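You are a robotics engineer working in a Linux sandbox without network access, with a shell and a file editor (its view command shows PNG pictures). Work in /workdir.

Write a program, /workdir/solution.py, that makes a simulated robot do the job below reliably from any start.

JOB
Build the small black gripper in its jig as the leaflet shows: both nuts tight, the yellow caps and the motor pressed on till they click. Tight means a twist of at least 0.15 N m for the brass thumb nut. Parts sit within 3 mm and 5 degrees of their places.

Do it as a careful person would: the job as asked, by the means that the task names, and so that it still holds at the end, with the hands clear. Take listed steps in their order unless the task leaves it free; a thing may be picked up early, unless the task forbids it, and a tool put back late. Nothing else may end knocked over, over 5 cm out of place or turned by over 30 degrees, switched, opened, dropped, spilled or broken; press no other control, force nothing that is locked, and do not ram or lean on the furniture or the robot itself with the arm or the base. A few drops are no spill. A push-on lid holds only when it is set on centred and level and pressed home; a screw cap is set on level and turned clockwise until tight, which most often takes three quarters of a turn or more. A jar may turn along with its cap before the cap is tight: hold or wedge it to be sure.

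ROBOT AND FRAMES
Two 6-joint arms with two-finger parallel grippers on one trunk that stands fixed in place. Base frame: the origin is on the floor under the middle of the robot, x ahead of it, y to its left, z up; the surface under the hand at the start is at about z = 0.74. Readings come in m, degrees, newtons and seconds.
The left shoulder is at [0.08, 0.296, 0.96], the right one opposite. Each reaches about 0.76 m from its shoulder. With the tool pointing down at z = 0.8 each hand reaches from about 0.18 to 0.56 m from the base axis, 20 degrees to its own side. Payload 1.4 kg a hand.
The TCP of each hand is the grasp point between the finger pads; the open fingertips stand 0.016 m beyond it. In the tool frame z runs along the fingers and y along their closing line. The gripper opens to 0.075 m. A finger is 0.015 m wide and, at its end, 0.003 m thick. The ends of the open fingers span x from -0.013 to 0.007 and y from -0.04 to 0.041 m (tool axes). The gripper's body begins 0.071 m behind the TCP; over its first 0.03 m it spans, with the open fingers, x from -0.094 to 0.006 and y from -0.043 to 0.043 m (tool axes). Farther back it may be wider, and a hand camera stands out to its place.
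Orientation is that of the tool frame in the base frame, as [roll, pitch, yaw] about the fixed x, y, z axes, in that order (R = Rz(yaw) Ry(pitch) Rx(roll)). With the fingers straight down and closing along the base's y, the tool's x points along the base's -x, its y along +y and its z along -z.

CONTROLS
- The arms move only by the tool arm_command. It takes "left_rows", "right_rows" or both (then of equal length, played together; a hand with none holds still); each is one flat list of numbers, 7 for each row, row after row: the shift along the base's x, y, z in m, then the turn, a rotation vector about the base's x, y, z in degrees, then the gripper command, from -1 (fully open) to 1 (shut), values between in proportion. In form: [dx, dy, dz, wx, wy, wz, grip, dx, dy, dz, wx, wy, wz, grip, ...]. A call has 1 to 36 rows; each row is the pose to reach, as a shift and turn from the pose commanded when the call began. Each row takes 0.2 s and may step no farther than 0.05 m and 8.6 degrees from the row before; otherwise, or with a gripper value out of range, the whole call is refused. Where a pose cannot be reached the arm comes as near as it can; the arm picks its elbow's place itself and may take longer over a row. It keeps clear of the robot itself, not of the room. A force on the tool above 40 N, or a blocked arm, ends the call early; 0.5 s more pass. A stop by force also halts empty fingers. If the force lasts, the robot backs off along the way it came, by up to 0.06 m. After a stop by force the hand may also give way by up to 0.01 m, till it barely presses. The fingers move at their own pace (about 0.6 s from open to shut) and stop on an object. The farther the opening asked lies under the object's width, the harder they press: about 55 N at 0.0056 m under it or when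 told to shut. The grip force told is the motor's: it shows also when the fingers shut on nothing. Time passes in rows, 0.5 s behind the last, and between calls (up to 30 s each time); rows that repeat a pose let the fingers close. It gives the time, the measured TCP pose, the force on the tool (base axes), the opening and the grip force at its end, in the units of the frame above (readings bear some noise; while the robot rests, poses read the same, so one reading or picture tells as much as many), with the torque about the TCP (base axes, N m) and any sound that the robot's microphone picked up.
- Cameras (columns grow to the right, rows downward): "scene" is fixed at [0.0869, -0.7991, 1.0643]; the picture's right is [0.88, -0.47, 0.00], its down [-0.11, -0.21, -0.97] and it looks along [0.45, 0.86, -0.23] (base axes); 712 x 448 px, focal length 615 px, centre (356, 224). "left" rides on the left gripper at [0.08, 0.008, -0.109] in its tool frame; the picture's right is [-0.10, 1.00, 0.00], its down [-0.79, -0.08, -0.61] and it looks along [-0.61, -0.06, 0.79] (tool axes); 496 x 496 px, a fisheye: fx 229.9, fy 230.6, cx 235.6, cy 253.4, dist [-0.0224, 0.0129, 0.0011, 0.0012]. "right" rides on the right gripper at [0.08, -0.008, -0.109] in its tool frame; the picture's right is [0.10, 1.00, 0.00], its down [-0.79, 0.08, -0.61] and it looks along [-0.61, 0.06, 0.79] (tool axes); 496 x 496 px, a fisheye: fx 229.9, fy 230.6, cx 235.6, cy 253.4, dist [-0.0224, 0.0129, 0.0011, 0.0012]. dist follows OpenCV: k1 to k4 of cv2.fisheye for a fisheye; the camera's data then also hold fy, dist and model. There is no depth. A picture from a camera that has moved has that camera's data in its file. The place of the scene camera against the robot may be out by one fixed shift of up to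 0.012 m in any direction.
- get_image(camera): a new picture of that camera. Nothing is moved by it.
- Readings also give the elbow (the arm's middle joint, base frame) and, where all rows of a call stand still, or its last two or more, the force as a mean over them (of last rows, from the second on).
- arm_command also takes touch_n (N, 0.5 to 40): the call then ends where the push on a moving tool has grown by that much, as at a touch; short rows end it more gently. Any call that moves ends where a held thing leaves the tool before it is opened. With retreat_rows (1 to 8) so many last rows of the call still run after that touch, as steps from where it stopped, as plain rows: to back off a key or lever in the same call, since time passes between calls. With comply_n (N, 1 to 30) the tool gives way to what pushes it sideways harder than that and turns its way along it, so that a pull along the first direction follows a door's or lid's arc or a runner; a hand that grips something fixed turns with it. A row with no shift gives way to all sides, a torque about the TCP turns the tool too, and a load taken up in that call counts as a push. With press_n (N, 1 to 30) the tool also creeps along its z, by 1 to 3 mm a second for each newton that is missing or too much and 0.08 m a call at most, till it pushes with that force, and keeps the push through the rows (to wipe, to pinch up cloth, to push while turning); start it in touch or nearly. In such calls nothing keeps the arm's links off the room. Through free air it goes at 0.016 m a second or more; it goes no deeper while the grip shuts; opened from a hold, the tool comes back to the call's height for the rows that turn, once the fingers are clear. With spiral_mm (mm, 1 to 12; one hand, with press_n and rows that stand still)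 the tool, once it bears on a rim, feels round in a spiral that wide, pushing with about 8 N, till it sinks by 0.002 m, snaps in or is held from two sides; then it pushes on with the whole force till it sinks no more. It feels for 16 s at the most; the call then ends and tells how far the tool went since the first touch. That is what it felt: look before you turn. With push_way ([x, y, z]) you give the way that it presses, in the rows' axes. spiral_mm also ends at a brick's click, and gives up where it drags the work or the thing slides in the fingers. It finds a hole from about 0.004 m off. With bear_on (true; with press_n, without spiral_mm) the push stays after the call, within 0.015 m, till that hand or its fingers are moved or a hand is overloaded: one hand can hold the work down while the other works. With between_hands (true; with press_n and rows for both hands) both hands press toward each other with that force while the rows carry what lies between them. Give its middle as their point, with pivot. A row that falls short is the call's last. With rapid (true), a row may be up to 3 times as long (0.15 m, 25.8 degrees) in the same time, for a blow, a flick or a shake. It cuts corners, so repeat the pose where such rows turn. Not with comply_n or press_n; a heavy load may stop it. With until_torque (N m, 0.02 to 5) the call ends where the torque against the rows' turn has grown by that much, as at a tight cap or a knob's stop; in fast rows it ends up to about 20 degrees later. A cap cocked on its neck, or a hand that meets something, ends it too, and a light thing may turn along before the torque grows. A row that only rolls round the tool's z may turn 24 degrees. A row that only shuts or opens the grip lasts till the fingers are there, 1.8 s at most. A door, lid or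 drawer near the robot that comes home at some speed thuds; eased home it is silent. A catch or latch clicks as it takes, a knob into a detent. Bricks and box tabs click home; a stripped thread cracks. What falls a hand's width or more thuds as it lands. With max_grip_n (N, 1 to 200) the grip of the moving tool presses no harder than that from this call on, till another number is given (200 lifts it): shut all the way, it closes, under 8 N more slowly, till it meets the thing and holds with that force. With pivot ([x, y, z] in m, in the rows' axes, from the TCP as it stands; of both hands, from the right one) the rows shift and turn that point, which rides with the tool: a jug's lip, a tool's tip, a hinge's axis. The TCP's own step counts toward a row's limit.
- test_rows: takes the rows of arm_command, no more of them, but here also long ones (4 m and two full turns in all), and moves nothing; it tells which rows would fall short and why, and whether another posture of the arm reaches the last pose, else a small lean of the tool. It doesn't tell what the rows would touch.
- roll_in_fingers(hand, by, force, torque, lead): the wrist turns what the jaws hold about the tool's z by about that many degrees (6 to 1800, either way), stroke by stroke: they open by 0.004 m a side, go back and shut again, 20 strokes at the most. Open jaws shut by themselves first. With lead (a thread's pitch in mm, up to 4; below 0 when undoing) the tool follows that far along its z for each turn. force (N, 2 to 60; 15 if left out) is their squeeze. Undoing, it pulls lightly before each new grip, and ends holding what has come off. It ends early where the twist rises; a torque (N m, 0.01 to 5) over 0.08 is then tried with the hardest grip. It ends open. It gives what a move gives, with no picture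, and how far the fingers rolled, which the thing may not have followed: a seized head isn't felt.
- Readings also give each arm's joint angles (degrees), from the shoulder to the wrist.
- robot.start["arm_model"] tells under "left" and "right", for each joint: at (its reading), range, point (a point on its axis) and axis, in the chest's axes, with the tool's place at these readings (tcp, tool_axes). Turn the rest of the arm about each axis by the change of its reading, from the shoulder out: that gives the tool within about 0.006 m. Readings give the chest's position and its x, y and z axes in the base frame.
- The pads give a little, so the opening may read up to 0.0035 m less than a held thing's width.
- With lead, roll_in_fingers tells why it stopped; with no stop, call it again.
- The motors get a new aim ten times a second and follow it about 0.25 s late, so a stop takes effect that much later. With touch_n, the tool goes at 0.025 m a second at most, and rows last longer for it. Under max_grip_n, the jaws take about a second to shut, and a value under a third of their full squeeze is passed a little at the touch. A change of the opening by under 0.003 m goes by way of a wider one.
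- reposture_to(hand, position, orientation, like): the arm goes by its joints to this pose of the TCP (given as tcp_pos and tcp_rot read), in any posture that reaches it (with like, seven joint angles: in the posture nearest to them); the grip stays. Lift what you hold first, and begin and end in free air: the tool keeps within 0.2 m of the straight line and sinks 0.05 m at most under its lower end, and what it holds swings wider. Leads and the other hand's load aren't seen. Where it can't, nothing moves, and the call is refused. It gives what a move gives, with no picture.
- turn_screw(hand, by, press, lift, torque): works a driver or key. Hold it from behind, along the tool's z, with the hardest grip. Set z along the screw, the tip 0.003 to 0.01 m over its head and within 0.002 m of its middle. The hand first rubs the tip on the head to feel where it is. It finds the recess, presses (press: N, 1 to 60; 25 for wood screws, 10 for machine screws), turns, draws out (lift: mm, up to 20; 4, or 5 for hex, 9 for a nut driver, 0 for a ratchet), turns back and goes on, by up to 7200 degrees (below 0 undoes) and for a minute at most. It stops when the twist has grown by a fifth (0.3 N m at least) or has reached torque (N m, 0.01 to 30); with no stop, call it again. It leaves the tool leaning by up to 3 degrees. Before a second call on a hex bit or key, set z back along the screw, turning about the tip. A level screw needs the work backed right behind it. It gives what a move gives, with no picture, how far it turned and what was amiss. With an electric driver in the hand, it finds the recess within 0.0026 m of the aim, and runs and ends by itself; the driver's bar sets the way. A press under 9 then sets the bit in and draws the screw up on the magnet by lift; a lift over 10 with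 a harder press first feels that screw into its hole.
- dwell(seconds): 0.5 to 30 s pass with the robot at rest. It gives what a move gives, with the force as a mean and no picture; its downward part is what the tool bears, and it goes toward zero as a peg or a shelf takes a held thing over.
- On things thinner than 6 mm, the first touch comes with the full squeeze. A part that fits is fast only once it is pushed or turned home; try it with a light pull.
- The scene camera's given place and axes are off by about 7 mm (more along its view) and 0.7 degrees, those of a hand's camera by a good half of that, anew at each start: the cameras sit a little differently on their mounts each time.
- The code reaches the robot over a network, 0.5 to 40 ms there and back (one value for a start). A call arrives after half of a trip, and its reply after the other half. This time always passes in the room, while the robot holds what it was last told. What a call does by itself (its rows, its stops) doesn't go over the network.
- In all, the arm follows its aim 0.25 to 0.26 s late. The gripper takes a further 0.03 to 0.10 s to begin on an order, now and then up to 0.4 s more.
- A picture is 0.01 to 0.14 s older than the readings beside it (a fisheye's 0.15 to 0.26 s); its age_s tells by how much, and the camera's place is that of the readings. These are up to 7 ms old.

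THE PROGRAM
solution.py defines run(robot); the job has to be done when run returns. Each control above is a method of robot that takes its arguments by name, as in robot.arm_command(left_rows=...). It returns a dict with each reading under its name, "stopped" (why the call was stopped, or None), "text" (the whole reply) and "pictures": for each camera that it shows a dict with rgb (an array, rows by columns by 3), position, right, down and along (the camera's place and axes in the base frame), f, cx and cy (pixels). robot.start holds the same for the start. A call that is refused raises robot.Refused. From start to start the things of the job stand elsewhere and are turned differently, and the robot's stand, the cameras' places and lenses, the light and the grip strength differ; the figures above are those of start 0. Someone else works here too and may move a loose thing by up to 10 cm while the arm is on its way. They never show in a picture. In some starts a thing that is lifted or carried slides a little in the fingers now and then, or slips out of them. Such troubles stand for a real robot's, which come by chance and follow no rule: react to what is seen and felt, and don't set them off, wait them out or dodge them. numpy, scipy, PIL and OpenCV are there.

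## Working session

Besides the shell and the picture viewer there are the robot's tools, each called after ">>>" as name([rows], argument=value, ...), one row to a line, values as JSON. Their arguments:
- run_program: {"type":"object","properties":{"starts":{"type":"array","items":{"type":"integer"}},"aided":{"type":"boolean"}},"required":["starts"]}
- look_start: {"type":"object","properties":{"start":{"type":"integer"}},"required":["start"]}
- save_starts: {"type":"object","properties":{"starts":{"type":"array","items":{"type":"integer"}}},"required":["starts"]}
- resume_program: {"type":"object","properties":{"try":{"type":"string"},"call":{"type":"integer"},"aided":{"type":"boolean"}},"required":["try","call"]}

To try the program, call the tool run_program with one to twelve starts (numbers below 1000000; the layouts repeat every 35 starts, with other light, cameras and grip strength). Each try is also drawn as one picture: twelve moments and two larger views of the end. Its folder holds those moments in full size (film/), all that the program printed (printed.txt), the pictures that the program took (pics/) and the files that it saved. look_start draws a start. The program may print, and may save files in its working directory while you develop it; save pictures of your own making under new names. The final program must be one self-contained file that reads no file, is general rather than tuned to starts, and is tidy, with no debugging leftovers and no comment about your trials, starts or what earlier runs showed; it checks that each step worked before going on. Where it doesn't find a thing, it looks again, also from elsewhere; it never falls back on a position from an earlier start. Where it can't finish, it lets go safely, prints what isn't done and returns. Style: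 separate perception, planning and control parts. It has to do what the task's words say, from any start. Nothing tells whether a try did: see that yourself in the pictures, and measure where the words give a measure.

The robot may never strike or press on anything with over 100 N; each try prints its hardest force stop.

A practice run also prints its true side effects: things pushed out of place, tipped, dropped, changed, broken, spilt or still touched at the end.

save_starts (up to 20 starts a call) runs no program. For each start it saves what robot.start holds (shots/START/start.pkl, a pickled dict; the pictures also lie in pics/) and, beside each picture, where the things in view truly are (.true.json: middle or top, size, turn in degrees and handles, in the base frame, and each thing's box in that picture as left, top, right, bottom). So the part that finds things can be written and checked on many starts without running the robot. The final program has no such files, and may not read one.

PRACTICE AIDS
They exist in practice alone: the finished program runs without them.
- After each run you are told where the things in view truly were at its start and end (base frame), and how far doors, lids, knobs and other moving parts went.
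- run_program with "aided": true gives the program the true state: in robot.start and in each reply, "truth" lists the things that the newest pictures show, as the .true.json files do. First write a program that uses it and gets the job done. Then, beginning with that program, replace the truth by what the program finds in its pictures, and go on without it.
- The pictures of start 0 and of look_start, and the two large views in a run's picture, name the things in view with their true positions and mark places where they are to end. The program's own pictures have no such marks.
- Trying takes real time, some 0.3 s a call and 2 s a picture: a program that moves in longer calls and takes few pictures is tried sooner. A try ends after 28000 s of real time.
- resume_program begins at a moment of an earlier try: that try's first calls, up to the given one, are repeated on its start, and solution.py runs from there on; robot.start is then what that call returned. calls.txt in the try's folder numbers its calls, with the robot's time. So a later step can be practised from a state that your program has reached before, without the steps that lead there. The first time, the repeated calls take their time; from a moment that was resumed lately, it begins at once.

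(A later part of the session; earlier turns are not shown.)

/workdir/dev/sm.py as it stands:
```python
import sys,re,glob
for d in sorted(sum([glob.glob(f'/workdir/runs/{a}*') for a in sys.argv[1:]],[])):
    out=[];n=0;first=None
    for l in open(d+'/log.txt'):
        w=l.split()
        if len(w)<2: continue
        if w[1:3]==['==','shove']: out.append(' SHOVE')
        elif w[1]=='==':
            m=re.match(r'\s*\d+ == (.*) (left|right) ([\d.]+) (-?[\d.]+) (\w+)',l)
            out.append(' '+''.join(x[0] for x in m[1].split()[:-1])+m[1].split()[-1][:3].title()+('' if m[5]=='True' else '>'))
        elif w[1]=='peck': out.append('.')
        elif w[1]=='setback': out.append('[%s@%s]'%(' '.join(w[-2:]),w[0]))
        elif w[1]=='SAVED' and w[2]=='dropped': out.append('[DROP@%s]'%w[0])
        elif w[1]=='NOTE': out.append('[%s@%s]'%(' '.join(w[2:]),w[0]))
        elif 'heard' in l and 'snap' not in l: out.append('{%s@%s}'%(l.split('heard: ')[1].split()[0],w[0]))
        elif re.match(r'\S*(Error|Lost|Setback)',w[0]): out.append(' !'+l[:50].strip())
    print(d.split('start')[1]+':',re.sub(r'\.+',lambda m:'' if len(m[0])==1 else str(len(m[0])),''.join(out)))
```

>>> run_program(starts=[115,188,102,194,184,178,181,100,101,103,104,176])

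```text
start 115: the program ran to its end; ended at 1944 s after 1167 calls; force stops 0; side effects: none; picture: runs/035_start115/film.png
truly, at the start (base frame, m): gripper body middle [0.545, 0.19, 0.758], turned -86.0 degrees; brass gear link middle [0.529, 0.323, 0.752], turned -92.0 degrees; idler link middle [0.512, 0.422, 0.752], turned -31.0 degrees; left gripper finger middle [0.378, 0.258, 0.753], turned -167.0 degrees; finger pad middle [0.441, 0.283, 0.748], turned -35.0 degrees; steel gear link middle [0.483, -0.314, 0.752], turned 45.0 degrees; idler link middle [0.594, -0.25, 0.752], turned 30.0 degrees; right gripper finger middle [0.61, -0.448, 0.753], turned -93.0 degrees; finger pad middle [0.414, -0.113, 0.748], turned -119.0 degrees; drive pinion middle [0.461, 0.13, 0.751], turned -84.0 degrees; gear sensor middle [0.353, 0.077, 0.744], turned 132.0 degrees; gripper cover middle [0.452, -0.203, 0.743], turned -16.0 degrees; pin cap middle [0.391, 0.436, 0.746], turned 127.0 degrees; pin cap middle [0.654, 0.145, 0.746], turned 16.0 degrees; brass thumb nut middle [0.405, 0.018, 0.748], turned -95.0 degrees; pin cap middle [0.279, -0.303, 0.746], turned -178.0 degrees
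truly, at the end (base frame, m): gripper body middle [0.517, -0.015, 0.767], turned -90.0 degrees; brass gear link middle [0.54, 0.013, 0.77], turned 50.0 degrees; idler link middle [0.567, -0.039, 0.77], turned -50.0 degrees; left gripper finger middle [0.595, 0.02, 0.779], turned -90.0 degrees; finger pad middle [0.624, 0.006, 0.782], turned -90.0 degrees; steel gear link middle [0.54, -0.043, 0.77], turned -49.0 degrees; idler link middle [0.568, 0.009, 0.77], turned 50.0 degrees; right gripper finger middle [0.595, -0.05, 0.779], turned -90.0 degrees; finger pad middle [0.624, -0.037, 0.782], turned -89.0 degrees; drive pinion middle [0.504, 0.002, 0.769], turned -126.0 degrees; gripper cover middle [0.526, -0.015, 0.77], turned -91.0 degrees; pin cap middle [0.581, 0.025, 0.781], turned 94.0 degrees; pin cap middle [0.557, 0.033, 0.781], turned -16.0 degrees; brass thumb nut middle [0.502, 0.031, 0.781], turned 176.0 degrees; pin cap middle [0.581, -0.056, 0.781], turned -110.0 degrees; pin cap middle [0.558, -0.063, 0.781], turned -71.0 degrees
right gear link: dropped
left pad: the part lies otherwise than it did
left pad: the part does not go on
real 3874 cpu 65

start 188: the program ran to its end; ended at 1843 s after 1134 calls; force stops 0; side effects: none; picture: runs/035_start188/film.png
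truly, at the start (base frame, m): gripper body middle [0.645, 0.162, 0.757], turned -72.0 degrees; brass gear link middle [0.509, 0.299, 0.752], turned 71.0 degrees; idler link middle [0.397, 0.444, 0.752], turned -43.0 degrees; left gripper finger middle [0.543, 0.437, 0.753], turned 23.0 degrees; finger pad middle [0.332, 0.364, 0.748], turned 38.0 degrees; steel gear link middle [0.562, -0.3, 0.752], turned 33.0 degrees; idler link middle [0.486, -0.432, 0.752], turned -17.0 degrees; right gripper finger middle [0.67, -0.165, 0.753], turned -11.0 degrees; finger pad middle [0.738, -0.336, 0.748], turned -22.0 degrees; drive pinion middle [0.437, 0.116, 0.751], turned -69.0 degrees; gear sensor middle [0.373, 0.042, 0.744], turned -109.0 degrees; gripper cover middle [0.542, -0.19, 0.743], turned -90.0 degrees; pin cap middle [0.493, 0.129, 0.746], turned 170.0 degrees; pin cap middle [0.462, 0.448, 0.746], turned 47.0 degrees; brass thumb nut middle [0.347, -0.124, 0.748], turned -176.0 degrees; pin cap middle [0.321, -0.273, 0.746], turned -156.0 degrees
truly, at the end (base frame, m): gripper body middle [0.516, -0.015, 0.767], turned -90.0 degrees; brass gear link middle [0.539, 0.013, 0.77], turned 51.0 degrees; idler link middle [0.567, -0.039, 0.77], turned -50.0 degrees; left gripper finger middle [0.593, 0.019, 0.779], turned -93.0 degrees; finger pad middle [0.332, 0.364, 0.748], turned 38.0 degrees; steel gear link middle [0.54, -0.043, 0.77], turned -49.0 degrees; idler link middle [0.567, 0.009, 0.77], turned 51.0 degrees; right gripper finger middle [0.316, -0.007, 0.753], turned -146.0 degrees; finger pad middle [0.738, -0.336, 0.748], turned -22.0 degrees; drive pinion middle [0.503, 0.001, 0.769], turned -126.0 degrees; gear sensor middle [0.5, -0.033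, 0.762], turned -91.0 degrees; gripper cover middle [0.542, -0.19, 0.743], turned -90.0 degrees; pin cap middle [0.493, 0.129, 0.746], turned 170.0 degrees; pin cap middle [0.462, 0.448, 0.746], turned 47.0 degrees; brass thumb nut middle [0.347, -0.124, 0.748], turned -176.0 degrees; pin cap middle [0.321, -0.273, 0.746], turned -156.0 degrees
right finger: the part slipped out of the fingers
right finger: a move was cut short
right finger: the fingers missed the part
right finger: the fingers missed the part
right finger: the fingers missed the part
right finger: the fingers missed the part
right finger: the fingers missed the part
right finger: the fingers missed the part
right finger: the fingers missed the part
right finger: the fingers missed the part
right finger: the fingers missed the part
right finger: the fingers missed the part
right finger: the fingers missed the part
right finger: the fingers missed the part
right finger: the part sits badly in the fingers
right finger: the fingers missed the part
right finger: the fingers missed the part
ivenUp("too many attempts have failed")
<run_path>.GivenUp: too many attempts have failed

real 1973 cpu 158

start 102: the program ran to its end; ended at 559 s after 357 calls; force stops 0; side effects: none; picture: runs/035_start102/film.png
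truly, at the start (base frame, m): gripper body middle [0.533, 0.119, 0.758], turned -94.0 degrees; brass gear link middle [0.393, 0.32, 0.752], turned -16.0 degrees; idler link middle [0.717, -0.019, 0.752], turned -102.0 degrees; left gripper finger middle [0.704, 0.184, 0.753], turned 135.0 degrees; finger pad middle [0.511, 0.36, 0.748], turned 39.0 degrees; steel gear link middle [0.317, -0.409, 0.752], turned -65.0 degrees; idler link middle [0.416, -0.322, 0.752], turned 165.0 degrees; right gripper finger middle [0.638, -0.354, 0.753], turned 110.0 degrees; finger pad middle [0.501, -0.306, 0.748], turned 133.0 degrees; drive pinion middle [0.387, -0.073, 0.751], turned -56.0 degrees; gear sensor middle [0.318, -0.03, 0.744], turned 81.0 degrees; gripper cover middle [0.584, -0.234, 0.743], turned -103.0 degrees; pin cap middle [0.523, 0.403, 0.746], turned 179.0 degrees; pin cap middle [0.363, 0.061, 0.746], turned -112.0 degrees; brass thumb nut middle [0.669, -0.424, 0.748], turned 95.0 degrees; pin cap middle [0.413, -0.179, 0.746], turned 111.0 degrees
truly, at the end (base frame, m): gripper body middle [0.516, -0.066, 0.767], turned -90.0 degrees; brass gear link middle [0.539, -0.038, 0.77], turned 50.0 degrees; idler link middle [0.711, -0.05, 0.752], turned -103.0 degrees; left gripper finger middle [0.704, 0.184, 0.753], turned 135.0 degrees; finger pad middle [0.511, 0.36, 0.748], turned 39.0 degrees; steel gear link middle [0.54, -0.094, 0.77], turned -49.0 degrees; idler link middle [0.567, -0.041, 0.77], turned 51.0 degrees; right gripper finger middle [0.638, -0.354, 0.753], turned 110.0 degrees; finger pad middle [0.501, -0.306, 0.748], turned 133.0 degrees; drive pinion middle [0.387, -0.073, 0.751], turned -56.0 degrees; gear sensor middle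 [0.318, -0.03, 0.744], turned 81.0 degrees; gripper cover middle [0.584, -0.234, 0.743], turned -103.0 degrees; pin cap middle [0.523, 0.403, 0.746], turned 179.0 degrees; pin cap middle [0.363, 0.061, 0.746], turned -112.0 degrees; brass thumb nut middle [0.669, -0.424, 0.748], turned 95.0 degrees; pin cap middle [0.413, -0.179, 0.746], turned 111.0 degrees
right idler link: the part lies otherwise than it did
right idler link: the part lies otherwise than it did
right idler link: the part lies otherwise than it did
right idler link: the part lies otherwise than it did
right idler link: the part lies otherwise than it did
right idler link: the part lies otherwise than it did
right idler link: a move was cut short
ach" if parts else "to be seen"))
<run_path>.GivenUp: there is no idler link within reach

real 632 cpu 63

start 194: the program ran to its end; ended at 2089 s after 1235 calls; force stops 0; side effects: none; picture: runs/035_start194/film.png
truly, at the start (base frame, m): gripper body middle [0.578, 0.137, 0.758], turned -85.0 degrees; brass gear link middle [0.638, 0.299, 0.752], turned -97.0 degrees; idler link middle [0.683, 0.168, 0.752], turned -90.0 degrees; left gripper finger middle [0.412, 0.261, 0.753], turned -67.0 degrees; finger pad middle [0.47, 0.365, 0.748], turned 174.0 degrees; steel gear link middle [0.532, -0.234, 0.752], turned -136.0 degrees; idler link middle [0.388, -0.35, 0.752], turned 98.0 degrees; right gripper finger middle [0.651, -0.47, 0.753], turned -71.0 degrees; finger pad middle [0.411, -0.498, 0.748], turned 58.0 degrees; drive pinion middle [0.371, 0.007, 0.751], turned -126.0 degrees; gear sensor middle [0.562, 0.231, 0.744], turned 170.0 degrees; gripper cover middle [0.495, -0.392, 0.743], turned 162.0 degrees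; pin cap middle [0.401, 0.322, 0.746], turned -24.0 degrees; pin cap middle [0.521, 0.304, 0.746], turned 93.0 degrees; brass thumb nut middle [0.334, -0.224, 0.748], turned 103.0 degrees; pin cap middle [0.391, -0.067, 0.746], turned 178.0 degrees
truly, at the end (base frame, m): gripper body middle [0.517, -0.065, 0.767], turned -90.0 degrees; brass gear link middle [0.54, -0.037, 0.77], turned 50.0 degrees; idler link middle [0.567, -0.089, 0.77], turned -51.0 degrees; left gripper finger middle [0.594, -0.031, 0.779], turned -91.0 degrees; finger pad middle [0.624, -0.087, 0.782], turned -90.0 degrees; idler link middle [0.568, -0.041, 0.77], turned 49.0 degrees; right gripper finger middle [0.594, -0.101, 0.779], turned -91.0 degrees; finger pad middle [0.624, -0.045, 0.782], turned 90.0 degrees; drive pinion middle [0.504, -0.049, 0.769], turned -162.0 degrees; gripper cover middle [0.527, -0.065, 0.77], turned -90.0 degrees; pin cap middle [0.581, -0.106, 0.781], turned -37.0 degrees; pin cap middle [0.557, -0.114, 0.781], turned 81.0 degrees; brass thumb nut middle [0.503, -0.019, 0.781], turned 78.0 degrees; pin cap middle [0.558, -0.017, 0.781], turned 163.0 degrees; pin cap middle [0.582, -0.025, 0.781], turned 178.0 degrees; brass thumb nut middle [0.502, -0.111, 0.781], turned -28.0 degrees
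cover: the part lies otherwise than it did
motor: dropped
real 3990 cpu 47

start 184: the program ran to its end; ended at 2540 s after 1494 calls; force stops 0; side effects: none; picture: runs/035_start184/film.png
truly, at the start (base frame, m): gripper body middle [0.481, 0.32, 0.757], turned 179.0 degrees; brass gear link middle [0.367, 0.104, 0.752], turned -39.0 degrees; idler link middle [0.592, 0.03, 0.752], turned 71.0 degrees; left gripper finger middle [0.614, 0.155, 0.753], turned -178.0 degrees; finger pad middle [0.479, 0.043, 0.748], turned 152.0 degrees; steel gear link middle [0.531, -0.399, 0.752], turned 105.0 degrees; idler link middle [0.564, -0.567, 0.752], turned 7.0 degrees; right gripper finger middle [0.405, -0.291, 0.753], turned 28.0 degrees; finger pad middle [0.473, -0.509, 0.748], turned 23.0 degrees; drive pinion middle [0.34, -0.02, 0.751], turned -23.0 degrees; gear sensor middle [0.434, -0.026, 0.744], turned -151.0 degrees; gripper cover middle [0.608, -0.291, 0.743], turned -21.0 degrees; pin cap middle [0.363, -0.063, 0.746], turned 179.0 degrees; pin cap middle [0.363, 0.184, 0.746], turned -148.0 degrees; brass thumb nut middle [0.391, -0.138, 0.748], turned -131.0 degrees; pin cap middle [0.356, -0.451, 0.746], turned 51.0 degrees
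truly, at the end (base frame, m): gripper body middle [0.517, -0.115, 0.767], turned -91.0 degrees; brass gear link middle [0.54, -0.087, 0.77], turned 49.0 degrees; idler link middle [0.567, -0.139, 0.77], turned -50.0 degrees; left gripper finger middle [0.594, -0.081, 0.779], turned -91.0 degrees; finger pad middle [0.624, -0.096, 0.782], turned 90.0 degrees; steel gear link middle [0.539, -0.143, 0.77], turned -51.0 degrees; idler link middle [0.568, -0.091, 0.77], turned 50.0 degrees; right gripper finger middle [0.594, -0.15, 0.779], turned -90.0 degrees; finger pad middle [0.623, -0.136, 0.782], turned 91.0 degrees; drive pinion middle [0.504, -0.098, 0.769], turned -20.0 degrees; gripper cover middle [0.526, -0.115, 0.77], turned -91.0 degrees; pin cap middle [0.558, -0.067, 0.781], turned -173.0 degrees; pin cap middle [0.581, -0.075, 0.781], turned -159.0 degrees; brass thumb nut middle [0.503, -0.069, 0.781], turned 177.0 degrees; pin cap middle [0.58, -0.156, 0.781], turned 41.0 degrees; pin cap middle [0.556, -0.164, 0.781], turned 148.0 degrees
body: the part slipped out of the fingers
left gear link: the part slipped out of the fingers
right gear link: dropped
real 4357 cpu 396

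start 178: the program ran to its end; ended at 1915 s after 1146 calls; force stops 0; side effects: none; picture: runs/035_start178/film.png
truly, at the start (base frame, m): gripper body middle [0.614, 0.124, 0.757], turned -163.0 degrees; brass gear link middle [0.508, 0.383, 0.752], turned 45.0 degrees; idler link middle [0.594, 0.356, 0.752], turned -50.0 degrees; left gripper finger middle [0.366, 0.259, 0.753], turned 171.0 degrees; finger pad middle [0.349, 0.36, 0.748], turned 33.0 degrees; steel gear link middle [0.477, -0.353, 0.752], turned -150.0 degrees; idler link middle [0.262, -0.323, 0.752], turned -36.0 degrees; right gripper finger middle [0.528, -0.255, 0.753], turned 38.0 degrees; finger pad middle [0.616, -0.182, 0.748], turned 154.0 degrees; drive pinion middle [0.475, 0.134, 0.751], turned -9.0 degrees; gear sensor middle [0.36, -0.062, 0.744], turned -123.0 degrees; gripper cover middle [0.336, -0.164, 0.743], turned 133.0 degrees; pin cap middle [0.222, 0.182, 0.746], turned -176.0 degrees; pin cap middle [0.397, 0.329, 0.746], turned 179.0 degrees; brass thumb nut middle [0.605, -0.37, 0.748], turned 98.0 degrees; pin cap middle [0.368, 0.023, 0.746], turned 5.0 degrees
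truly, at the end (base frame, m): gripper body middle [0.466, -0.015, 0.767], turned -91.0 degrees; brass gear link middle [0.49, 0.013, 0.77], turned 49.0 degrees; idler link middle [0.518, 0.009, 0.77], turned 49.0 degrees; left gripper finger middle [0.545, 0.019, 0.779], turned -90.0 degrees; finger pad middle [0.574, 0.005, 0.782], turned 90.0 degrees; steel gear link middle [0.489, -0.043, 0.77], turned -51.0 degrees; idler link middle [0.517, -0.039, 0.77], turned -50.0 degrees; right gripper finger middle [0.544, -0.05, 0.779], turned -90.0 degrees; finger pad middle [0.574, -0.036, 0.782], turned 90.0 degrees; gripper cover middle [0.476, -0.015, 0.77], turned -91.0 degrees; pin cap middle [0.506, -0.064, 0.781], turned 151.0 degrees; pin cap middle [0.531, 0.025, 0.781], turned 109.0 degrees; brass thumb nut middle [0.451, -0.061, 0.781], turned 22.0 degrees; pin cap middle [0.508, 0.033, 0.781], turned -46.0 degrees; pin cap middle [0.53, -0.056, 0.781], turned -167.0 degrees; brass thumb nut middle [0.453, 0.031, 0.781], turned 146.0 degrees
right gear link: dropped
right gear cap: the part lies otherwise than it did
right gear cap: the fingers missed the part
real 3645 cpu 157

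start 181: the program ran to its end; ended at 2288 s after 1390 calls; force stops 0; side effects: none; picture: runs/035_start181/film.png
truly, at the start (base frame, m): gripper body middle [0.642, 0.105, 0.757], turned -91.0 degrees; brass gear link middle [0.683, 0.255, 0.752], turned 63.0 degrees; idler link middle [0.42, 0.173, 0.752], turned 1.0 degrees; left gripper finger middle [0.645, 0.384, 0.753], turned 58.0 degrees; finger pad middle [0.387, 0.281, 0.748], turned 121.0 degrees; steel gear link middle [0.44, -0.239, 0.752], turned 3.0 degrees; idler link middle [0.393, -0.054, 0.752], turned 134.0 degrees; right gripper finger middle [0.325, -0.266, 0.753], turned 86.0 degrees; finger pad middle [0.401, -0.172, 0.748], turned -94.0 degrees; drive pinion middle [0.561, 0.306, 0.751], turned 39.0 degrees; gear sensor middle [0.56, 0.229, 0.744], turned 96.0 degrees; gripper cover middle [0.602, -0.239, 0.743], turned -144.0 degrees; pin cap middle [0.335, 0.33, 0.746], turned 151.0 degrees; pin cap middle [0.635, 0.191, 0.746], turned 45.0 degrees; brass thumb nut middle [0.352, -0.325, 0.748], turned -45.0 degrees; pin cap middle [0.578, -0.396, 0.746], turned 49.0 degrees
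truly, at the end (base frame, m): gripper body middle [0.567, -0.064, 0.767], turned -90.0 degrees; brass gear link middle [0.59, -0.036, 0.77], turned 51.0 degrees; idler link middle [0.618, -0.088, 0.77], turned -51.0 degrees; left gripper finger middle [0.644, -0.03, 0.779], turned -91.0 degrees; finger pad middle [0.674, -0.085, 0.782], turned -91.0 degrees; idler link middle [0.618, -0.04, 0.77], turned 50.0 degrees; right gripper finger middle [0.645, -0.099, 0.779], turned -90.0 degrees; finger pad middle [0.674, -0.044, 0.782], turned -92.0 degrees; drive pinion middle [0.554, -0.048, 0.769], turned -19.0 degrees; gripper cover middle [0.577, -0.064, 0.77], turned -90.0 degrees; pin cap middle [0.631, -0.105, 0.781], turned 140.0 degrees; pin cap middle [0.607, -0.113, 0.781], turned 35.0 degrees; brass thumb nut middle [0.553, -0.11, 0.781], turned 46.0 degrees; pin cap middle [0.631, -0.024, 0.781], turned 58.0 degrees; pin cap middle [0.607, -0.016, 0.781], turned -99.0 degrees; brass thumb nut middle [0.552, -0.018, 0.781], turned -81.0 degrees
right pad: the part slipped out of the fingers
cover: dropped
left nut: the part slipped out of the fingers
real 4250 cpu 143

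start 100: the program ran to its end; ended at 1751 s after 1070 calls; force stops 0; side effects: none; picture: runs/035_start100/film.png
truly, at the start (base frame, m): gripper body middle [0.516, 0.199, 0.757], turned -14.0 degrees; brass gear link middle [0.285, 0.184, 0.752], turned 175.0 degrees; idler link middle [0.649, 0.38, 0.752], turned -34.0 degrees; left gripper finger middle [0.36, 0.289, 0.753], turned 24.0 degrees; finger pad middle [0.363, 0.003, 0.748], turned 149.0 degrees; steel gear link middle [0.273, -0.265, 0.752], turned 77.0 degrees; idler link middle [0.604, -0.283, 0.752], turned -160.0 degrees; right gripper finger middle [0.578, -0.386, 0.753], turned -151.0 degrees; finger pad middle [0.342, -0.27, 0.748], turned -100.0 degrees; drive pinion middle [0.608, 0.298, 0.751], turned 152.0 degrees; gear sensor middle [0.47, -0.202, 0.744], turned -167.0 degrees; gripper cover middle [0.588, -0.168, 0.743], turned 93.0 degrees; pin cap middle [0.418, 0.11, 0.746], turned 34.0 degrees; pin cap middle [0.436, 0.28, 0.746], turned -95.0 degrees; brass thumb nut middle [0.466, -0.366, 0.748], turned -41.0 degrees; pin cap middle [0.425, -0.164, 0.746], turned 163.0 degrees
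truly, at the end (base frame, m): gripper body middle [0.467, -0.015, 0.767], turned -91.0 degrees; brass gear link middle [0.49, 0.013, 0.77], turned 50.0 degrees; idler link middle [0.517, -0.04, 0.77], turned -51.0 degrees; left gripper finger middle [0.545, 0.019, 0.779], turned -90.0 degrees; finger pad middle [0.574, 0.005, 0.782], turned 90.0 degrees; steel gear link middle [0.489, -0.043, 0.77], turned -51.0 degrees; idler link middle [0.518, 0.008, 0.77], turned 49.0 degrees; right gripper finger middle [0.543, -0.05, 0.779], turned -90.0 degrees; finger pad middle [0.574, -0.037, 0.782], turned -90.0 degrees; drive pinion middle [0.454, 0.002, 0.769], turned 53.0 degrees; gripper cover middle [0.477, -0.015, 0.77], turned -91.0 degrees; pin cap middle [0.531, 0.024, 0.781], turned 1.0 degrees; pin cap middle [0.508, 0.033, 0.781], turned -148.0 degrees; brass thumb nut middle [0.451, -0.061, 0.781], turned -87.0 degrees; pin cap middle [0.506, -0.064, 0.781], turned 151.0 degrees; pin cap middle [0.53, -0.056, 0.781], turned 9.0 degrees
cover: dropped
real 3558 cpu 121

start 101: the program ran to its end; ended at 2174 s after 1318 calls; force stops 0; side effects: grip motor is still touched; picture: runs/035_start101/film.png
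truly, at the start (base frame, m): gripper body middle [0.402, 0.269, 0.757], turned -58.0 degrees; brass gear link middle [0.529, 0.345, 0.752], turned -178.0 degrees; idler link middle [0.522, 0.176, 0.752], turned 82.0 degrees; left gripper finger middle [0.641, 0.477, 0.753], turned 161.0 degrees; finger pad middle [0.425, 0.499, 0.748], turned 125.0 degrees; steel gear link middle [0.219, -0.071, 0.752], turned -8.0 degrees; idler link middle [0.573, -0.247, 0.752], turned 106.0 degrees; right gripper finger middle [0.417, -0.286, 0.753], turned -8.0 degrees; finger pad middle [0.33, -0.141, 0.748], turned 106.0 degrees; drive pinion middle [0.516, -0.11, 0.751], turned 53.0 degrees; gear sensor middle [0.316, 0.132, 0.744], turned 129.0 degrees; gripper cover middle [0.333, -0.036, 0.743], turned 5.0 degrees; pin cap middle [0.525, 0.39, 0.746], turned 83.0 degrees; pin cap middle [0.365, 0.171, 0.746], turned -153.0 degrees; brass thumb nut middle [0.342, 0.046, 0.748], turned -47.0 degrees; pin cap middle [0.515, -0.169, 0.746], turned -119.0 degrees
truly, at the end (base frame, m): gripper body middle [0.466, 0.034, 0.767], turned -91.0 degrees; brass gear link middle [0.49, 0.062, 0.77], turned 50.0 degrees; idler link middle [0.518, 0.058, 0.77], turned 50.0 degrees; left gripper finger middle [0.545, 0.069, 0.779], turned -89.0 degrees; finger pad middle [0.575, 0.056, 0.782], turned 92.0 degrees; steel gear link middle [0.49, 0.006, 0.77], turned -50.0 degrees; idler link middle [0.518, 0.01, 0.77], turned -49.0 degrees; right gripper finger middle [0.545, -0.001, 0.779], turned -91.0 degrees; finger pad middle [0.575, 0.013, 0.782], turned -89.0 degrees; drive pinion middle [0.454, 0.051, 0.769], turned 90.0 degrees; gripper cover middle [0.476, 0.034,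 0.77], turned -91.0 degrees; pin cap middle [0.507, 0.082, 0.781], turned 32.0 degrees; pin cap middle [0.531, 0.074, 0.781], turned 137.0 degrees; brass thumb nut middle [0.451, -0.011, 0.781], turned -151.0 degrees; pin cap middle [0.532, -0.006, 0.781], turned -128.0 degrees; pin cap middle [0.507, -0.014, 0.781], turned 120.0 degrees
motor: dropped
motor: the fingers missed the part
thin reach" if parts else "to be seen"))
<run_path>.GivenUp: there is no motor to be seen

real 3972 cpu 166

start 103: the program ran to its end; ended at 1962 s after 1200 calls; force stops 0; side effects: none; picture: runs/035_start103/film.png
truly, at the start (base frame, m): gripper body middle [0.465, 0.153, 0.758], turned -81.0 degrees; brass gear link middle [0.565, 0.308, 0.752], turned 144.0 degrees; idler link middle [0.328, 0.344, 0.752], turned -115.0 degrees; left gripper finger middle [0.343, 0.157, 0.753], turned -13.0 degrees; finger pad middle [0.454, 0.438, 0.748], turned 55.0 degrees; steel gear link middle [0.434, -0.211, 0.752], turned -116.0 degrees; idler link middle [0.521, -0.207, 0.752], turned 177.0 degrees; right gripper finger middle [0.273, -0.176, 0.753], turned -135.0 degrees; finger pad middle [0.619, -0.458, 0.748], turned -145.0 degrees; drive pinion middle [0.498, 0.337, 0.751], turned -104.0 degrees; gear sensor middle [0.247, 0.389, 0.744], turned 58.0 degrees; gripper cover middle [0.369, -0.371, 0.743], turned -161.0 degrees; pin cap middle [0.381, 0.237, 0.746], turned -70.0 degrees; pin cap middle [0.349, -0.07, 0.746], turned -90.0 degrees; brass thumb nut middle [0.612, -0.16, 0.748], turned -14.0 degrees; pin cap middle [0.608, -0.277, 0.746], turned -159.0 degrees
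truly, at the end (base frame, m): gripper body middle [0.467, -0.015, 0.767], turned -91.0 degrees; brass gear link middle [0.49, 0.013, 0.77], turned 49.0 degrees; idler link middle [0.518, 0.009, 0.77], turned 50.0 degrees; left gripper finger middle [0.545, 0.019, 0.779], turned -91.0 degrees; finger pad middle [0.574, 0.004, 0.782], turned 89.0 degrees; steel gear link middle [0.49, -0.043, 0.77], turned -51.0 degrees; idler link middle [0.517, -0.039, 0.77], turned -51.0 degrees; right gripper finger middle [0.543, -0.05, 0.779], turned -90.0 degrees; finger pad middle [0.573, -0.036, 0.782], turned -90.0 degrees; drive pinion middle [0.454, 0.002, 0.769], turned -164.0 degrees; gripper cover middle [0.476, -0.015, 0.77], turned -91.0 degrees; pin cap middle [0.532, 0.025, 0.781], turned -142.0 degrees; pin cap middle [0.508, 0.033, 0.781], turned -143.0 degrees; brass thumb nut middle [0.451, -0.06, 0.781], turned -106.0 degrees; pin cap middle [0.506, -0.064, 0.781], turned -172.0 degrees; pin cap middle [0.53, -0.056, 0.781], turned -150.0 degrees
left gear link: the part slipped out of the fingers
motor: dropped
motor: the part slipped out of the fingers
real 3686 cpu 76

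start 104: the program ran to its end; ended at 2637 s after 1519 calls; force stops 0; side effects: none; picture: runs/035_start104/film.png
truly, at the start (base frame, m): gripper body middle [0.582, 0.258, 0.757], turned 171.0 degrees; brass gear link middle [0.247, 0.101, 0.752], turned -129.0 degrees; idler link middle [0.69, 0.32, 0.752], turned 124.0 degrees; left gripper finger middle [0.404, 0.382, 0.753], turned 73.0 degrees; finger pad middle [0.411, 0.179, 0.748], turned 32.0 degrees; steel gear link middle [0.62, -0.111, 0.752], turned -152.0 degrees; idler link middle [0.334, -0.022, 0.752], turned -1.0 degrees; right gripper finger middle [0.522, -0.121, 0.753], turned 37.0 degrees; finger pad middle [0.593, -0.252, 0.748], turned 135.0 degrees; drive pinion middle [0.325, 0.139, 0.751], turned 45.0 degrees; gear sensor middle [0.413, 0.254, 0.744], turned -149.0 degrees; gripper cover middle [0.307, -0.131, 0.743], turned 67.0 degrees; pin cap middle [0.432, 0.297, 0.746], turned -51.0 degrees; pin cap middle [0.369, 0.025, 0.746], turned 1.0 degrees; brass thumb nut middle [0.622, -0.388, 0.748], turned 51.0 degrees; pin cap middle [0.276, -0.225, 0.746], turned 38.0 degrees
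truly, at the end (base frame, m): gripper body middle [0.467, 0.034, 0.767], turned -91.0 degrees; brass gear link middle [0.49, 0.062, 0.77], turned 50.0 degrees; idler link middle [0.518, 0.01, 0.77], turned -49.0 degrees; left gripper finger middle [0.544, 0.069, 0.779], turned -90.0 degrees; finger pad middle [0.574, 0.054, 0.782], turned 90.0 degrees; steel gear link middle [0.49, 0.006, 0.77], turned -50.0 degrees; idler link middle [0.518, 0.058, 0.77], turned 50.0 degrees; right gripper finger middle [0.544, 0.0, 0.779], turned -91.0 degrees; finger pad middle [0.575, 0.013, 0.782], turned 90.0 degrees; gripper cover middle [0.476, 0.034, 0.77], turned -91.0 degrees; pin cap middle [0.531, 0.074, 0.781], turned -121.0 degrees; pin cap middle [0.507, 0.082, 0.781], turned -47.0 degrees; brass thumb nut middle [0.451, -0.011, 0.781], turned -11.0 degrees; pin cap middle [0.531, -0.005, 0.781], turned 51.0 degrees; pin cap middle [0.507, -0.014, 0.781], turned 124.0 degrees; brass thumb nut middle [0.453, 0.081, 0.781], turned 67.0 degrees
right finger: the part slipped out of the fingers
right gear cap: the part lies otherwise than it did
right pad: the part does not go on
right pad: the part does not go on
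right pad: the part does not go on
cover: dropped
real 4965 cpu 151

start 176: the program ran to its end; ended at 1801 s after 1084 calls; force stops 0; side effects: none; picture: runs/035_start176/film.png
truly, at the start (base frame, m): gripper body middle [0.429, 0.178, 0.757], turned -89.0 degrees; brass gear link middle [0.353, 0.04, 0.752], turned -56.0 degrees; idler link middle [0.543, 0.133, 0.752], turned 121.0 degrees; left gripper finger middle [0.625, 0.186, 0.753], turned 169.0 degrees; finger pad middle [0.491, 0.291, 0.748], turned 34.0 degrees; steel gear link middle [0.342, -0.191, 0.752], turned 155.0 degrees; idler link middle [0.334, -0.435, 0.752], turned 91.0 degrees; right gripper finger middle [0.541, -0.442, 0.753], turned 151.0 degrees; finger pad middle [0.525, -0.246, 0.748], turned 47.0 degrees; drive pinion middle [0.235, 0.437, 0.751], turned 161.0 degrees; gear sensor middle [0.591, 0.34, 0.744], turned 37.0 degrees; gripper cover middle [0.257, -0.298, 0.743], turned -172.0 degrees; pin cap middle [0.349, 0.331, 0.746], turned 60.0 degrees; pin cap middle [0.543, 0.292, 0.746], turned 39.0 degrees; brass thumb nut middle [0.432, -0.182, 0.748], turned 58.0 degrees; pin cap middle [0.457, -0.375, 0.746], turned 79.0 degrees
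truly, at the end (base frame, m): gripper body middle [0.467, -0.015, 0.767], turned -91.0 degrees; brass gear link middle [0.49, 0.013, 0.77], turned 49.0 degrees; idler link middle [0.517, -0.039, 0.77], turned -50.0 degrees; left gripper finger middle [0.545, 0.02, 0.779], turned -89.0 degrees; finger pad middle [0.575, 0.006, 0.782], turned 90.0 degrees; steel gear link middle [0.489, -0.043, 0.77], turned -51.0 degrees; idler link middle [0.518, 0.009, 0.77], turned 49.0 degrees; right gripper finger middle [0.543, -0.05, 0.779], turned -89.0 degrees; finger pad middle [0.573, -0.035, 0.782], turned 91.0 degrees; drive pinion middle [0.454, 0.002, 0.769], turned 15.0 degrees; gripper cover middle [0.476, -0.015, 0.77], turned -91.0 degrees; pin cap middle [0.532, 0.025, 0.781], turned -51.0 degrees; pin cap middle [0.506, -0.064, 0.781], turned -31.0 degrees; brass thumb nut middle [0.453, 0.032, 0.781], turned 32.0 degrees; pin cap middle [0.53, -0.056, 0.781], turned 89.0 degrees; pin cap middle [0.508, 0.033, 0.781], turned -115.0 degrees
left gear link: the part lies otherwise than it did
cover: dropped
real 3574 cpu 121
```

```bash
cd /workdir; python dev/sm.py 035
```

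```text
100:  Bod lgLin> lgLin rgLin liLin> liLin riLin Sen Pin lFin rFin liCap lgCap riCap rgCap lPad rPad3 Cov> Cov[DROP [-786 106 -00]@590][setback dropped@590][resurvey 0@647] Cov> Cov lNut[tight 56@866] rNut[tight 56@1019] Mot5[DONE@1069]
101:  Bod lgLin rgLin> rgLin2 liLin5 riLin> riLin Sen Pin lFin> lFin rFin liCap lgCap riCap rgCap lPad3 rPad> rPad Cov lNut2[tight 61@817][resurvey 0@858] rNut[tight 56@1008] Mot[DROP [-123 212 -00]@1027][setback dropped@1027]{thud,@1028}[resurvey 1@1085][resurvey 1@1137][resurvey 0@1189] Mot>[the part@1204][resurvey 1@1262][resurvey 1@1314]
102:  Bod lgLin rgLin liLin> liLin SHOVE SHOVE[it did@242] SHOVE[it did@249][resurvey 0@290] SHOVE[it did@294] SHOVE[it did@301][resurvey 0@342] SHOVE[it did@346] SHOVE[it did@353][cut short@357]
103:  Bod lgLin> lgLin[the fingers@129] lgLin rgLin liLin> liLin riLin Sen> Sen Pin lFin rFin> rFin liCap lgCap riCap rgCap lPad rPad Cov lNut[tight 61@813] rNut[tight 61@973] Mot[DROP [520 534 -00]@994][setback dropped@994] Mot> Mot[the fingers@1055][resurvey 0@1113] Mot> Mot> Mot[DONE@1199]
104:  Bod lgLin> lgLin rgLin> rgLin liLin6 riLin> riLin Sen Pin lFin> lFin rFin>[the fingers@413] rFin> rFin liCap lgCap riCap rgCap[it did@573] rgCap lPad2 rPad15[go on@725] rPad15[go on@837] rPad15[go on@950] rPad Cov> Cov[DROP [-110 442 -00]@1054][setback dropped@1054][resurvey 0@1112] Cov> Cov lNut[tight 61@1328] rNut[tight 56@1484] Mot[DONE@1518]
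115:  Bod lgLin> lgLin rgLin> rgLin[DROP [-580 86 -00]@181][setback dropped@181] rgLin> rgLin liLin riLin Sen Pin lFin rFin liCap lgCap riCap rgCap lPad[it did@552] lPad15[go on@640] lPad3 rPad Cov> Cov lNut[tight 57@957] rNut[tight 56@1113] Mot> Mot[DONE@1166]
176:  Bod lgLin[it did@101] lgLin rgLin liLin> liLin riLin> riLin Sen Pin2 lFin> lFin rFin liCap lgCap riCap rgCap lPad rPad Cov> Cov[DROP [-563 57 -00]@615][setback dropped@615][resurvey 0@672] Cov> Cov lNut[tight 61@891] rNut[tight 61@1049] Mot[DONE@1083]
178:  Bod lgLin rgLin[DROP [ 05 -138 -00]@146][setback dropped@146][resurvey 0@220] rgLin> rgLin liLin> liLin riLin> riLin Sen Pin2 lFin> lFin rFin> rFin liCap lgCap riCap rgCap[it did@618] rgCap>[the part@634] rgCap lPad3 rPad Cov lNut[tight 61@952] rNut[tight 56@1106] Mot[DONE@1145]
181:  Bod lgLin> lgLin rgLin> rgLin liLin riLin Sen> Sen Pin lFin> lFin rFin> rFin liCap2 lgCap riCap> riCap rgCap> rgCap lPad10 rPad>[the fingers@660] rPad[reseat@717] rPad> rPad Cov[DROP [ 78 -562 -00]@809][setback dropped@809][resurvey 0@879] Cov> Cov lNut[the fingers@954] lNut4[tight 59@1150] rNut> rNut[tight 60@1354] Mot[DONE@1389]
184:  Bod> Bod[the fingers@106][resurvey 0@166] Bod> Bod lgLin> lgLin[the fingers@252][resurvey 1@312][resurvey 0@370] lgLin> lgLin> lgLin> lgLin> lgLin rgLin[DROP [ 09 -400 -00]@525][setback dropped@525][resurvey 0@585] rgLin> rgLin liLin riLin> riLin Sen Pin2 lFin> lFin rFin> rFin2 liCap2 lgCap riCap3 rgCap lPad3 rPad Cov> Cov lNut[tight 60@1303] rNut[tight 56@1457] Mot[DONE@1493]
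188:  Bod lgLin rgLin> rgLin liLin riLin Sen Pin lFin rFin> rFin[the fingers@353] rFin>[cut short@384] rFin> rFin> rFin[the part@492] rFin[the part@537] rFin[the part@582] rFin[the part@626] rFin[the part@671] rFin[the part@719] rFin[the part@764] rFin[the part@809] rFin[the part@857] rFin[the part@902] rFin[the part@947] rFin[the part@995] rFin[the fingers@1041] rFin[the part@1088] rFin[the part@1133]
194:  Bod lgLin> lgLin rgLin liLin> liLin6 riLin> riLin Sen> Sen2 Pin lFin rFin> rFin liCap lgCap riCap> riCap rgCap> rgCap lPad13 rPad> rPad Cov[it did@763] Cov lNut[tight 57@954] rNut[tight 61@1112] Mot[DROP [-04 607 -00]@1130][setback dropped@1130] Mot> Mot> Mot[DONE@1234]
```

```bash
cd /workdir && W=150 dev/lg 035_start188 285 470 | grep -v stir; echo; W=150 dev/lg 035_start102 195 360
```

```text
286 peck [-.5 0 0] [-.1 0 .5]
293 seated [-.2 -.5 .1 -.6 -.1 -.3] .67 right pinion 
294 SAVED pinion t=455
294 == left finger left 14.80 30.00 True 1.59
297 hover [-1.6 2.2 -.2 .1] .66
300 touch [-.1 -.2 -4.4 0 .1 0]
301 floor .65 [-.2 -1.1 0 0 .1 0]
304 shut 14.20 [-.9 0 .1 0 0 0] [-1.0 -.3 -.2 -.2 .2 1.0] .58 
309 held [-1.0 -.2 -.2 -.2 .2 .8] .58 [-1.0 -.2 -.3 -.2 .2 .8] .58
309 watch [-1.0 -.2 -.2 -.2 .2 .8] seat [.5 .6 -1.2] cam [-.1 0 .3]
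312 held [-.7 -.4 -.4 -.3 .2 .9] .59 [.1 -.5 -.9 -.3 -.1 .9] .60
312 watch [-.7 -.4 -.4 -.3 .2 .9] seat [.6 .6 -1.7] cam [-.1 -.6 0]
314 peck [0 0 0] [-1.5 -.2 5.1]
321 seated [1.8 -.3 -1.6 0 0 -1.7] .50 right left finger 
322 SAVED left finger t=501
322 == right finger right 22.00 45.00 False 6.57
326 hover [1.4 -.7 -.5 .4] .73
333 shut 21.00 [-.8 0 -.6 0 .1 0] [1.0 -.1 -.6 -.1 -.7 -1.2] .72 
337 set [.4 .1 -1.6 0 0 0] 21.00
341 == right finger right 14.80 30.00 True 1.54
344 hover [-1.9 3.6 -1.1 .4] .68
347 touch [-.3 -1.9 -3.4 -.1 .2 -.1]
348 floor -1.44 [-.3 -2.5 0 -.2 .3 -.1]
351 shut 14.20 [-2.5 0 .1 0 .2 0] [-2.7 .2 -.3 .1 .2 -.1] .57 
353 [t=550] stopped in row 1 (right hand): the held thing left the tool; the commanded pose is now the measured one
353 setback the part slipped out of the fingers
353 SAVED lost t=550
370 search .45 [305.3 -18.4 752.7] .62 [.8 .4 -.4] 
370 == right finger left 22.00 17.00 False 1.09
374 hover [-.2 -4.0 -.3 0] .60
377 touch [-.8 -.6 -4.6 0 -.1 -.1]
378 floor .64 [-.8 -.8 2.8 0 -.1 -.1]
382 shut 21.10 [0 0 .2 0 .3 0] [2.9 -.8 .7 .5 -.4 .5] .17 
384 [t=620] left hand out of reach, approached as far as the arm can: row 32 (row 32: the arm would meet the robot's body; short by .004 m and 0 degre
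384 setback a move was cut short
390 set [.8 -1.6 5.8 -.2 .2 .1] 20.60
407 search .44 [315.6 -14.9 751.9] .65 [.9 .5 0] 
407 == right finger left 22.00 10.00 False 3.63
411 hover [-.2 -4.9 -.3 .1] .64
414 touch [0 1.2 -4.2 0 -.2 .1]
415 floor 1.07 [.1 3.5 7.7 .4 -.3 .1]
421 shut 20.80 [-1.4 0 -.5 0 .4 0] [-1.1 0 -1.0 -.1 1.5 -.5] .58 
425 set [.7 -1.4 -.1 -.1 -.1 .1] 20.80
429 == right finger right 22.00 -30.00 False 2.62
433 hover [2.3 3.0 -.1 .3] .57
439 shut 21.00 [.7 0 0 0 .2 0] [.8 .3 .5 .2 .3 .3] .43 
443 set [-2.1 -1.0 -5.1 -.4 .2 .1] 21.00
461 search .63 [329.6 1.0 752.1] .68 [0 0 1.0] 
463 seated [0 0 0 0 0 0] .00 unseen left finger 
467 seated [.8 -1.3 -1.5 -.5 .4 -1.8] .52 right left finger 
469 seated [-1.3 -.3 -.9 0 0 -1.1] .50 right pinion 

197 held [-.5 .1 -.5 0 -.2 -.6] .65 [.7 .2 -1.2 0 -.6 -.7] .65
197 watch [-.5 .1 -.5 0 -.2 -.6] seat [.8 -.2 .5] cam [-1.0 .7 .8]
199 stir 8.50 1.50 1.50 [-.6 .9 .7 .3 .2 .2]
199 peck [-.6 0 0] [-.3 1.0 .7]
200 stir -1.00 1.50 1.00 [0 .6 -.2 .3 -.1 .2]
206 seated [.8 1.3 -1.0 .2 .1 .7] .65 right left idler link 
207 SAVED left idler link t=311
207 == shove left .00 52.00 [-7.8 -44.3 0]
212 hover [-1.8 .8 .2 1.4] .68
215 touch [-.6 .1 -1.3 0 .1 0]
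216 touch [-2.2 .5 -6.2 .2 .5 0]
218 push [2.9 4.8 -.5 .1 -.6 .6] [-.9, -.1, -.7]
219 push [-1.4 -1.4 1.1 0 .1 -.1] [-3.0, 1.5, 1.8]
220 push [.3 -1.0 .8 -.1 0 -.3] [.5, .4, .5]
221 push [-.8 -1.0 -1.0 .2 .3 .1] [-7.7, 3.4, 2.7]
222 push [.4 1.1 .2 .1 .2 .3] [-8.0, 4.3, 2.8]
238 search .64 [720.9 -26.1 751.1] .65 [0 0 1.0] 
238 == shove right .00 45.00 [-15.4 42.3 0]
242 hover [3.9 1.2 -.2 .2] .63
242 setback the part lies otherwise than it did
245 == shove right .00 45.00 [-15.4 42.3 0]
249 hover [2.6 .6 -.2 .1] .62
249 setback the part lies otherwise than it did
290 search .57 [720.3 -26.6 751.3] .67 [0 0 1.0] 
290 NOTE resurvey 0
290 == shove right .00 45.00 [-15.4 42.3 0]
294 hover [3.6 1.1 -.1 .8] .62
294 setback the part lies otherwise than it did
297 == shove right .00 45.00 [-15.4 42.3 0]
301 hover [3.0 .8 -.3 -.4] .63
301 setback the part lies otherwise than it did
342 search .56 [720.6 -26.8 751.3] .62 [0 0 1.0] 
342 NOTE resurvey 0
342 == shove right .00 45.00 [-15.4 42.3 0]
346 hover [3.4 2.0 -.3 .5] .62
346 setback the part lies otherwise than it did
349 == shove right .00 45.00 [-15.4 42.3 0]
353 hover [2.3 .6 -.4 0] .63
353 setback the part lies otherwise than it did
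357 [t=559] stopped in row 18 (right hand): the arm was blocked; the commanded pose is now the measured one
357 setback a move was cut short
357 Traceback (most recent call last):
```

```bash
cd /workdir && W=150 dev/lg 035_start188 470 585 | grep -v stir;W=150 dev/lg 035_start188 1020 1042 | grep -v stir; echo; W=190 dev/lg 035_start101 1008 1320 | head -50; cat dev/views.py dev/fits.py dev/jt.py
```

```text
471 seated [.9 -.2 .8 .1 -.1 2.6] .45 right sensor 
473 seated [0 -.2 -.2 .1 -.1 -.1] .64 right right idler link 
475 seated [-.3 -.4 -.7 .1 0 -.9] .61 right right gear link 
475 == right finger right 14.80 30.00 True 1.55
479 hover [.8 .8 -1.2 0] .63
480 [t=801] right hand out of reach, approached as far as the arm can: row 2 (row 2: the arm would meet the robot's body; short by .005 m and 0 degree
481 [t=802] right hand out of reach, approached as far as the arm can: row 2 (row 2: the arm would meet the robot's body; short by .007 m and 0 degree
482 [t=803] right hand out of reach, approached as far as the arm can: row 2 (row 2: the arm would meet the robot's body; short by .004 m and 0 degree
482 touch [-.8 .5 -48.9 -.4 0 -.5]
483 floor 43.68 [1.0 4.9 0 -.4 0 -2.0]
485 touch [-.2 -1.2 -.2 .3 .1 .3]
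486 touch [-.7 -1.4 -1.0 .1 .2 .2]
488 shut .00
492 setback the fingers missed the part
492 SAVED lost t=816
506 search .62 [329.7 1.6 752.1] .67 [0 0 1.0] 
508 seated [0 0 0 0 0 0] .00 unseen left finger 
512 seated [.8 -1.3 -1.4 -.6 .5 -1.9] .53 right left finger 
514 seated [-1.6 -.3 -1.1 0 0 -.8] .48 right pinion 
516 seated [.9 0 .9 .1 -.1 2.8] .42 right sensor 
518 seated [.3 -.4 -.3 .1 -.1 -1.8] .66 right right idler link 
520 seated [0 -1.1 -.4 .1 0 -1.2] .59 right right gear link 
520 == right finger right 14.80 30.00 True 1.55
524 hover [.6 .5 -1.1 -.1] .61
525 [t=872] right hand out of reach, approached as far as the arm can: row 2 (row 2: the arm would meet the robot's body; short by .01 m and 0 degrees
526 [t=873] right hand out of reach, approached as far as the arm can: row 2 (row 2: the arm would meet the robot's body; short by .007 m and 0 degree
527 [t=874] right hand out of reach, approached as far as the arm can: row 2 (row 2: the arm would meet the robot's body; short by .005 m and 0 degree
527 touch [2.3 1.0 -48.1 .8 -.3 .2]
528 floor 42.95 [3.0 6.6 0 .8 -.3 -2.0]
530 touch [-.6 -.6 -.4 -.3 .2 0]
531 touch [.3 .5 .9 .1 -.1 0]
533 shut .00
537 setback the fingers missed the part
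537 SAVED lost t=887
551 search .63 [329.4 1.1 752.1] .67 [0 0 1.0] 
553 seated [0 0 0 0 0 0] .00 unseen left finger 
557 seated [.9 -1.4 -1.5 -.5 .5 -2.0] .53 right left finger 
559 seated [-1.5 -.1 -.9 0 0 .7] .50 right pinion 
561 seated [.6 .2 .9 .1 -.1 2.6] .43 right sensor 
563 seated [.4 -.3 0 0 -.1 -.2] .68 right right idler link 
565 seated [-.6 -.2 -.6 .1 0 -.3] .63 right right gear link 
565 == right finger right 14.80 30.00 True 1.55
569 hover [1.0 .6 -1.1 0] .64
570 [t=944] right hand out of reach, approached as far as the arm can: row 2 (row 2: the arm would meet the robot's body; short by .007 m and 0 degree
571 [t=945] right hand out of reach, approached as far as the arm can: row 2 (row 2: the arm would meet the robot's body; short by .006 m and 0 degree
572 [t=946] right hand out of reach, approached as far as the arm can: row 2 (row 2: the arm would meet the robot's body; short by .005 m and 0 degree
572 touch [-.3 .1 -46.7 -.3 0 .3]
573 floor 41.48 [4.1 2.6 0 -.3 0 2.7]
575 touch [0 -1.4 -.5 -.3 .2 -.2]
576 touch [.2 -.5 -1.2 -.2 .2 -.2]
578 shut .00
582 setback the fingers missed the part
582 SAVED lost t=960
1021 seated [.4 .2 .3 0 0 -1.8] .67 right right idler link 
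1023 seated [-.3 -1.0 -.7 0 0 -.7] .56 right right gear link 
1023 == right finger right 14.80 30.00 True 1.55
1027 hover [1.0 .8 -1.3 -.1] .61
1030 [t=1684] right hand out of reach, approached as far as the arm can: row 3 (row 3: the arm would meet the robot's body; short by .005 m and 0 degr
1030 touch [-.8 -.2 -11.1 -.2 .2 -.1]
1031 floor 5.75 [-6.6 4.1 0 -.2 .2 -.3]
1032 [t=1686] right hand out of reach, approached as far as the arm can: row 2 (row 2: the arm would meet the robot's body; short by .004 m and 0 degr
1033 [t=1686] right hand out of reach, approached as far as the arm can: row 2 (row 2: the arm would meet the robot's body; short by .004 m and 0 degr
1033 touch [-6.6 4.2 -3.9 -.2 .2 -.3]
1037 shut 13.80 [-7.7 0 .7 0 .1 0] [-9.7 .4 .6 .1 -.2 -.2] .35 
1041 [t=1695] right hand out of reach, approached as far as the arm can: row 1 (row 1: the arm would meet the robot's body; short by .005 m and 0 degr
1041 setback the part sits badly in the fingers
1041 SAVED lost t=1695

1008 NOTE tight 5.6
1010 seated [-1.3 -.6 -.7 -.2 .1 0] .82 right right nut 
1011 SAVED right nut t=1645
1011 == motor left 26.60 10.00 True 1.03
1014 hover [-.6 .7 .5 0] .54
1017 touch [-.8 -.5 -5.6 .1 0 -.3]
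1018 floor 3.12 [-1.7 -1.7 22.0 -.1 0 -.6]
1024 shut 25.70 [.6 0 -.8 0 .2 0] [.7 -.1 -1.3 0 -1.1 0] .64 
1027 NOTE DROP [-12.3 21.2 0]
1027 setback dropped
1027 SAVED lost t=1677
1028 [t=1679] heard: thud, thud
1085 onwork .34 [522.7 50.9 775.8] .31 [-1.0 0 0] 41.30 
1085 NOTE resurvey 1
1137 onwork .25 [524.3 48.3 766.3] .20 [-1.0 0 0] 57.11 
1137 NOTE resurvey 1
1189 onwork .38 [521.5 54.1 772.9] .36 [-1.0 0 0] 32.21 
1189 NOTE resurvey 0
1189 == motor left 26.60 60.00 False 33.35
1192 perched [-1.3 .2 .2 .5 -1.7 -1.5] .36 
1200 shut .00
1204 setback the fingers missed the part
1204 SAVED lost t=1974
1262 onwork .37 [522.7 52.3 773.5] .28 [-1.0 0 0] 34.53 
1262 NOTE resurvey 1
1314 onwork .27 [524.7 48.2 766.1] .21 [-1.0 0 0] 60.08 
1314 NOTE resurvey 1
1318 Traceback (most recent call last):
exec(open('/workdir/dev/load.py').read())
run=sys.argv[1];want=[int(a) for a in sys.argv[2:]];ims=[]
for n,name,k,o,rig,v in history(run):
    if v is not None and (n in want or -1 in want and want[0]<=n<=want[1]):
        im=cv2.rotate((255*(v.rgb[...,::-1]/255.)**.7).astype('u1'),cv2.ROTATE_180)
        ims.append(cv2.putText(im,f'{n} {k["camera"]}',(4,16),0,0.6,(0,255,255),2))
    if n>max(want): break
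montage(ims,min(3,len(ims)))
import cv2,sys,numpy as np
ims=[];run=None
for a in sys.argv[1:]:
    if '_' in a: run=a
    else: ims.append(cv2.putText(cv2.imread(f'/workdir/runs/{run}/fit{int(a):04d}.jpg'),f'{run[9:]}:{a}',(4,16),0,0.5,(255,255,255),1))
if len(ims)%2 and len(ims)>1: ims.append(ims[0]*0)
cv2.imwrite('/tmp/a.png',np.vstack([np.hstack(ims[i:i+2]) for i in range(0,len(ims),2)]))
exec(open('/workdir/dev/load.py').read())
run,h,a,b=sys.argv[1],sys.argv[2],int(sys.argv[3]),int(sys.argv[4])
aim=None
for n,name,k,o,rig,v in history(run):
    if aim is None: aim=rig.aim[h]
    if h+'_rows' in k:
        r=np.array(k[h+'_rows'][-7:-1])*(1,1,1,DEG,DEG,DEG);aim=nudged(aim,r)
        if o['stopped'] or 'out of reach' in o['text']: aim=rig._read_pose(h)
    if a<=n<=b and h+'_tcp_pos' in o:
        J=np.array(o[h+'_joint angles']);print(n,'cmd',(rig.arms[h].backward(aim)/DEG)[1:4],'read',J[[1,3,4]],'tcp-cmd',difference(rig._read_pose(h),aim)[:3]/MM,o[h+'_wrist_force'],o[h+'_gripper_width'],[l for l in o['text'].split('\n') if not l.startswith(('left','right','chest','time','stops so'))])
    if n>b:break
```

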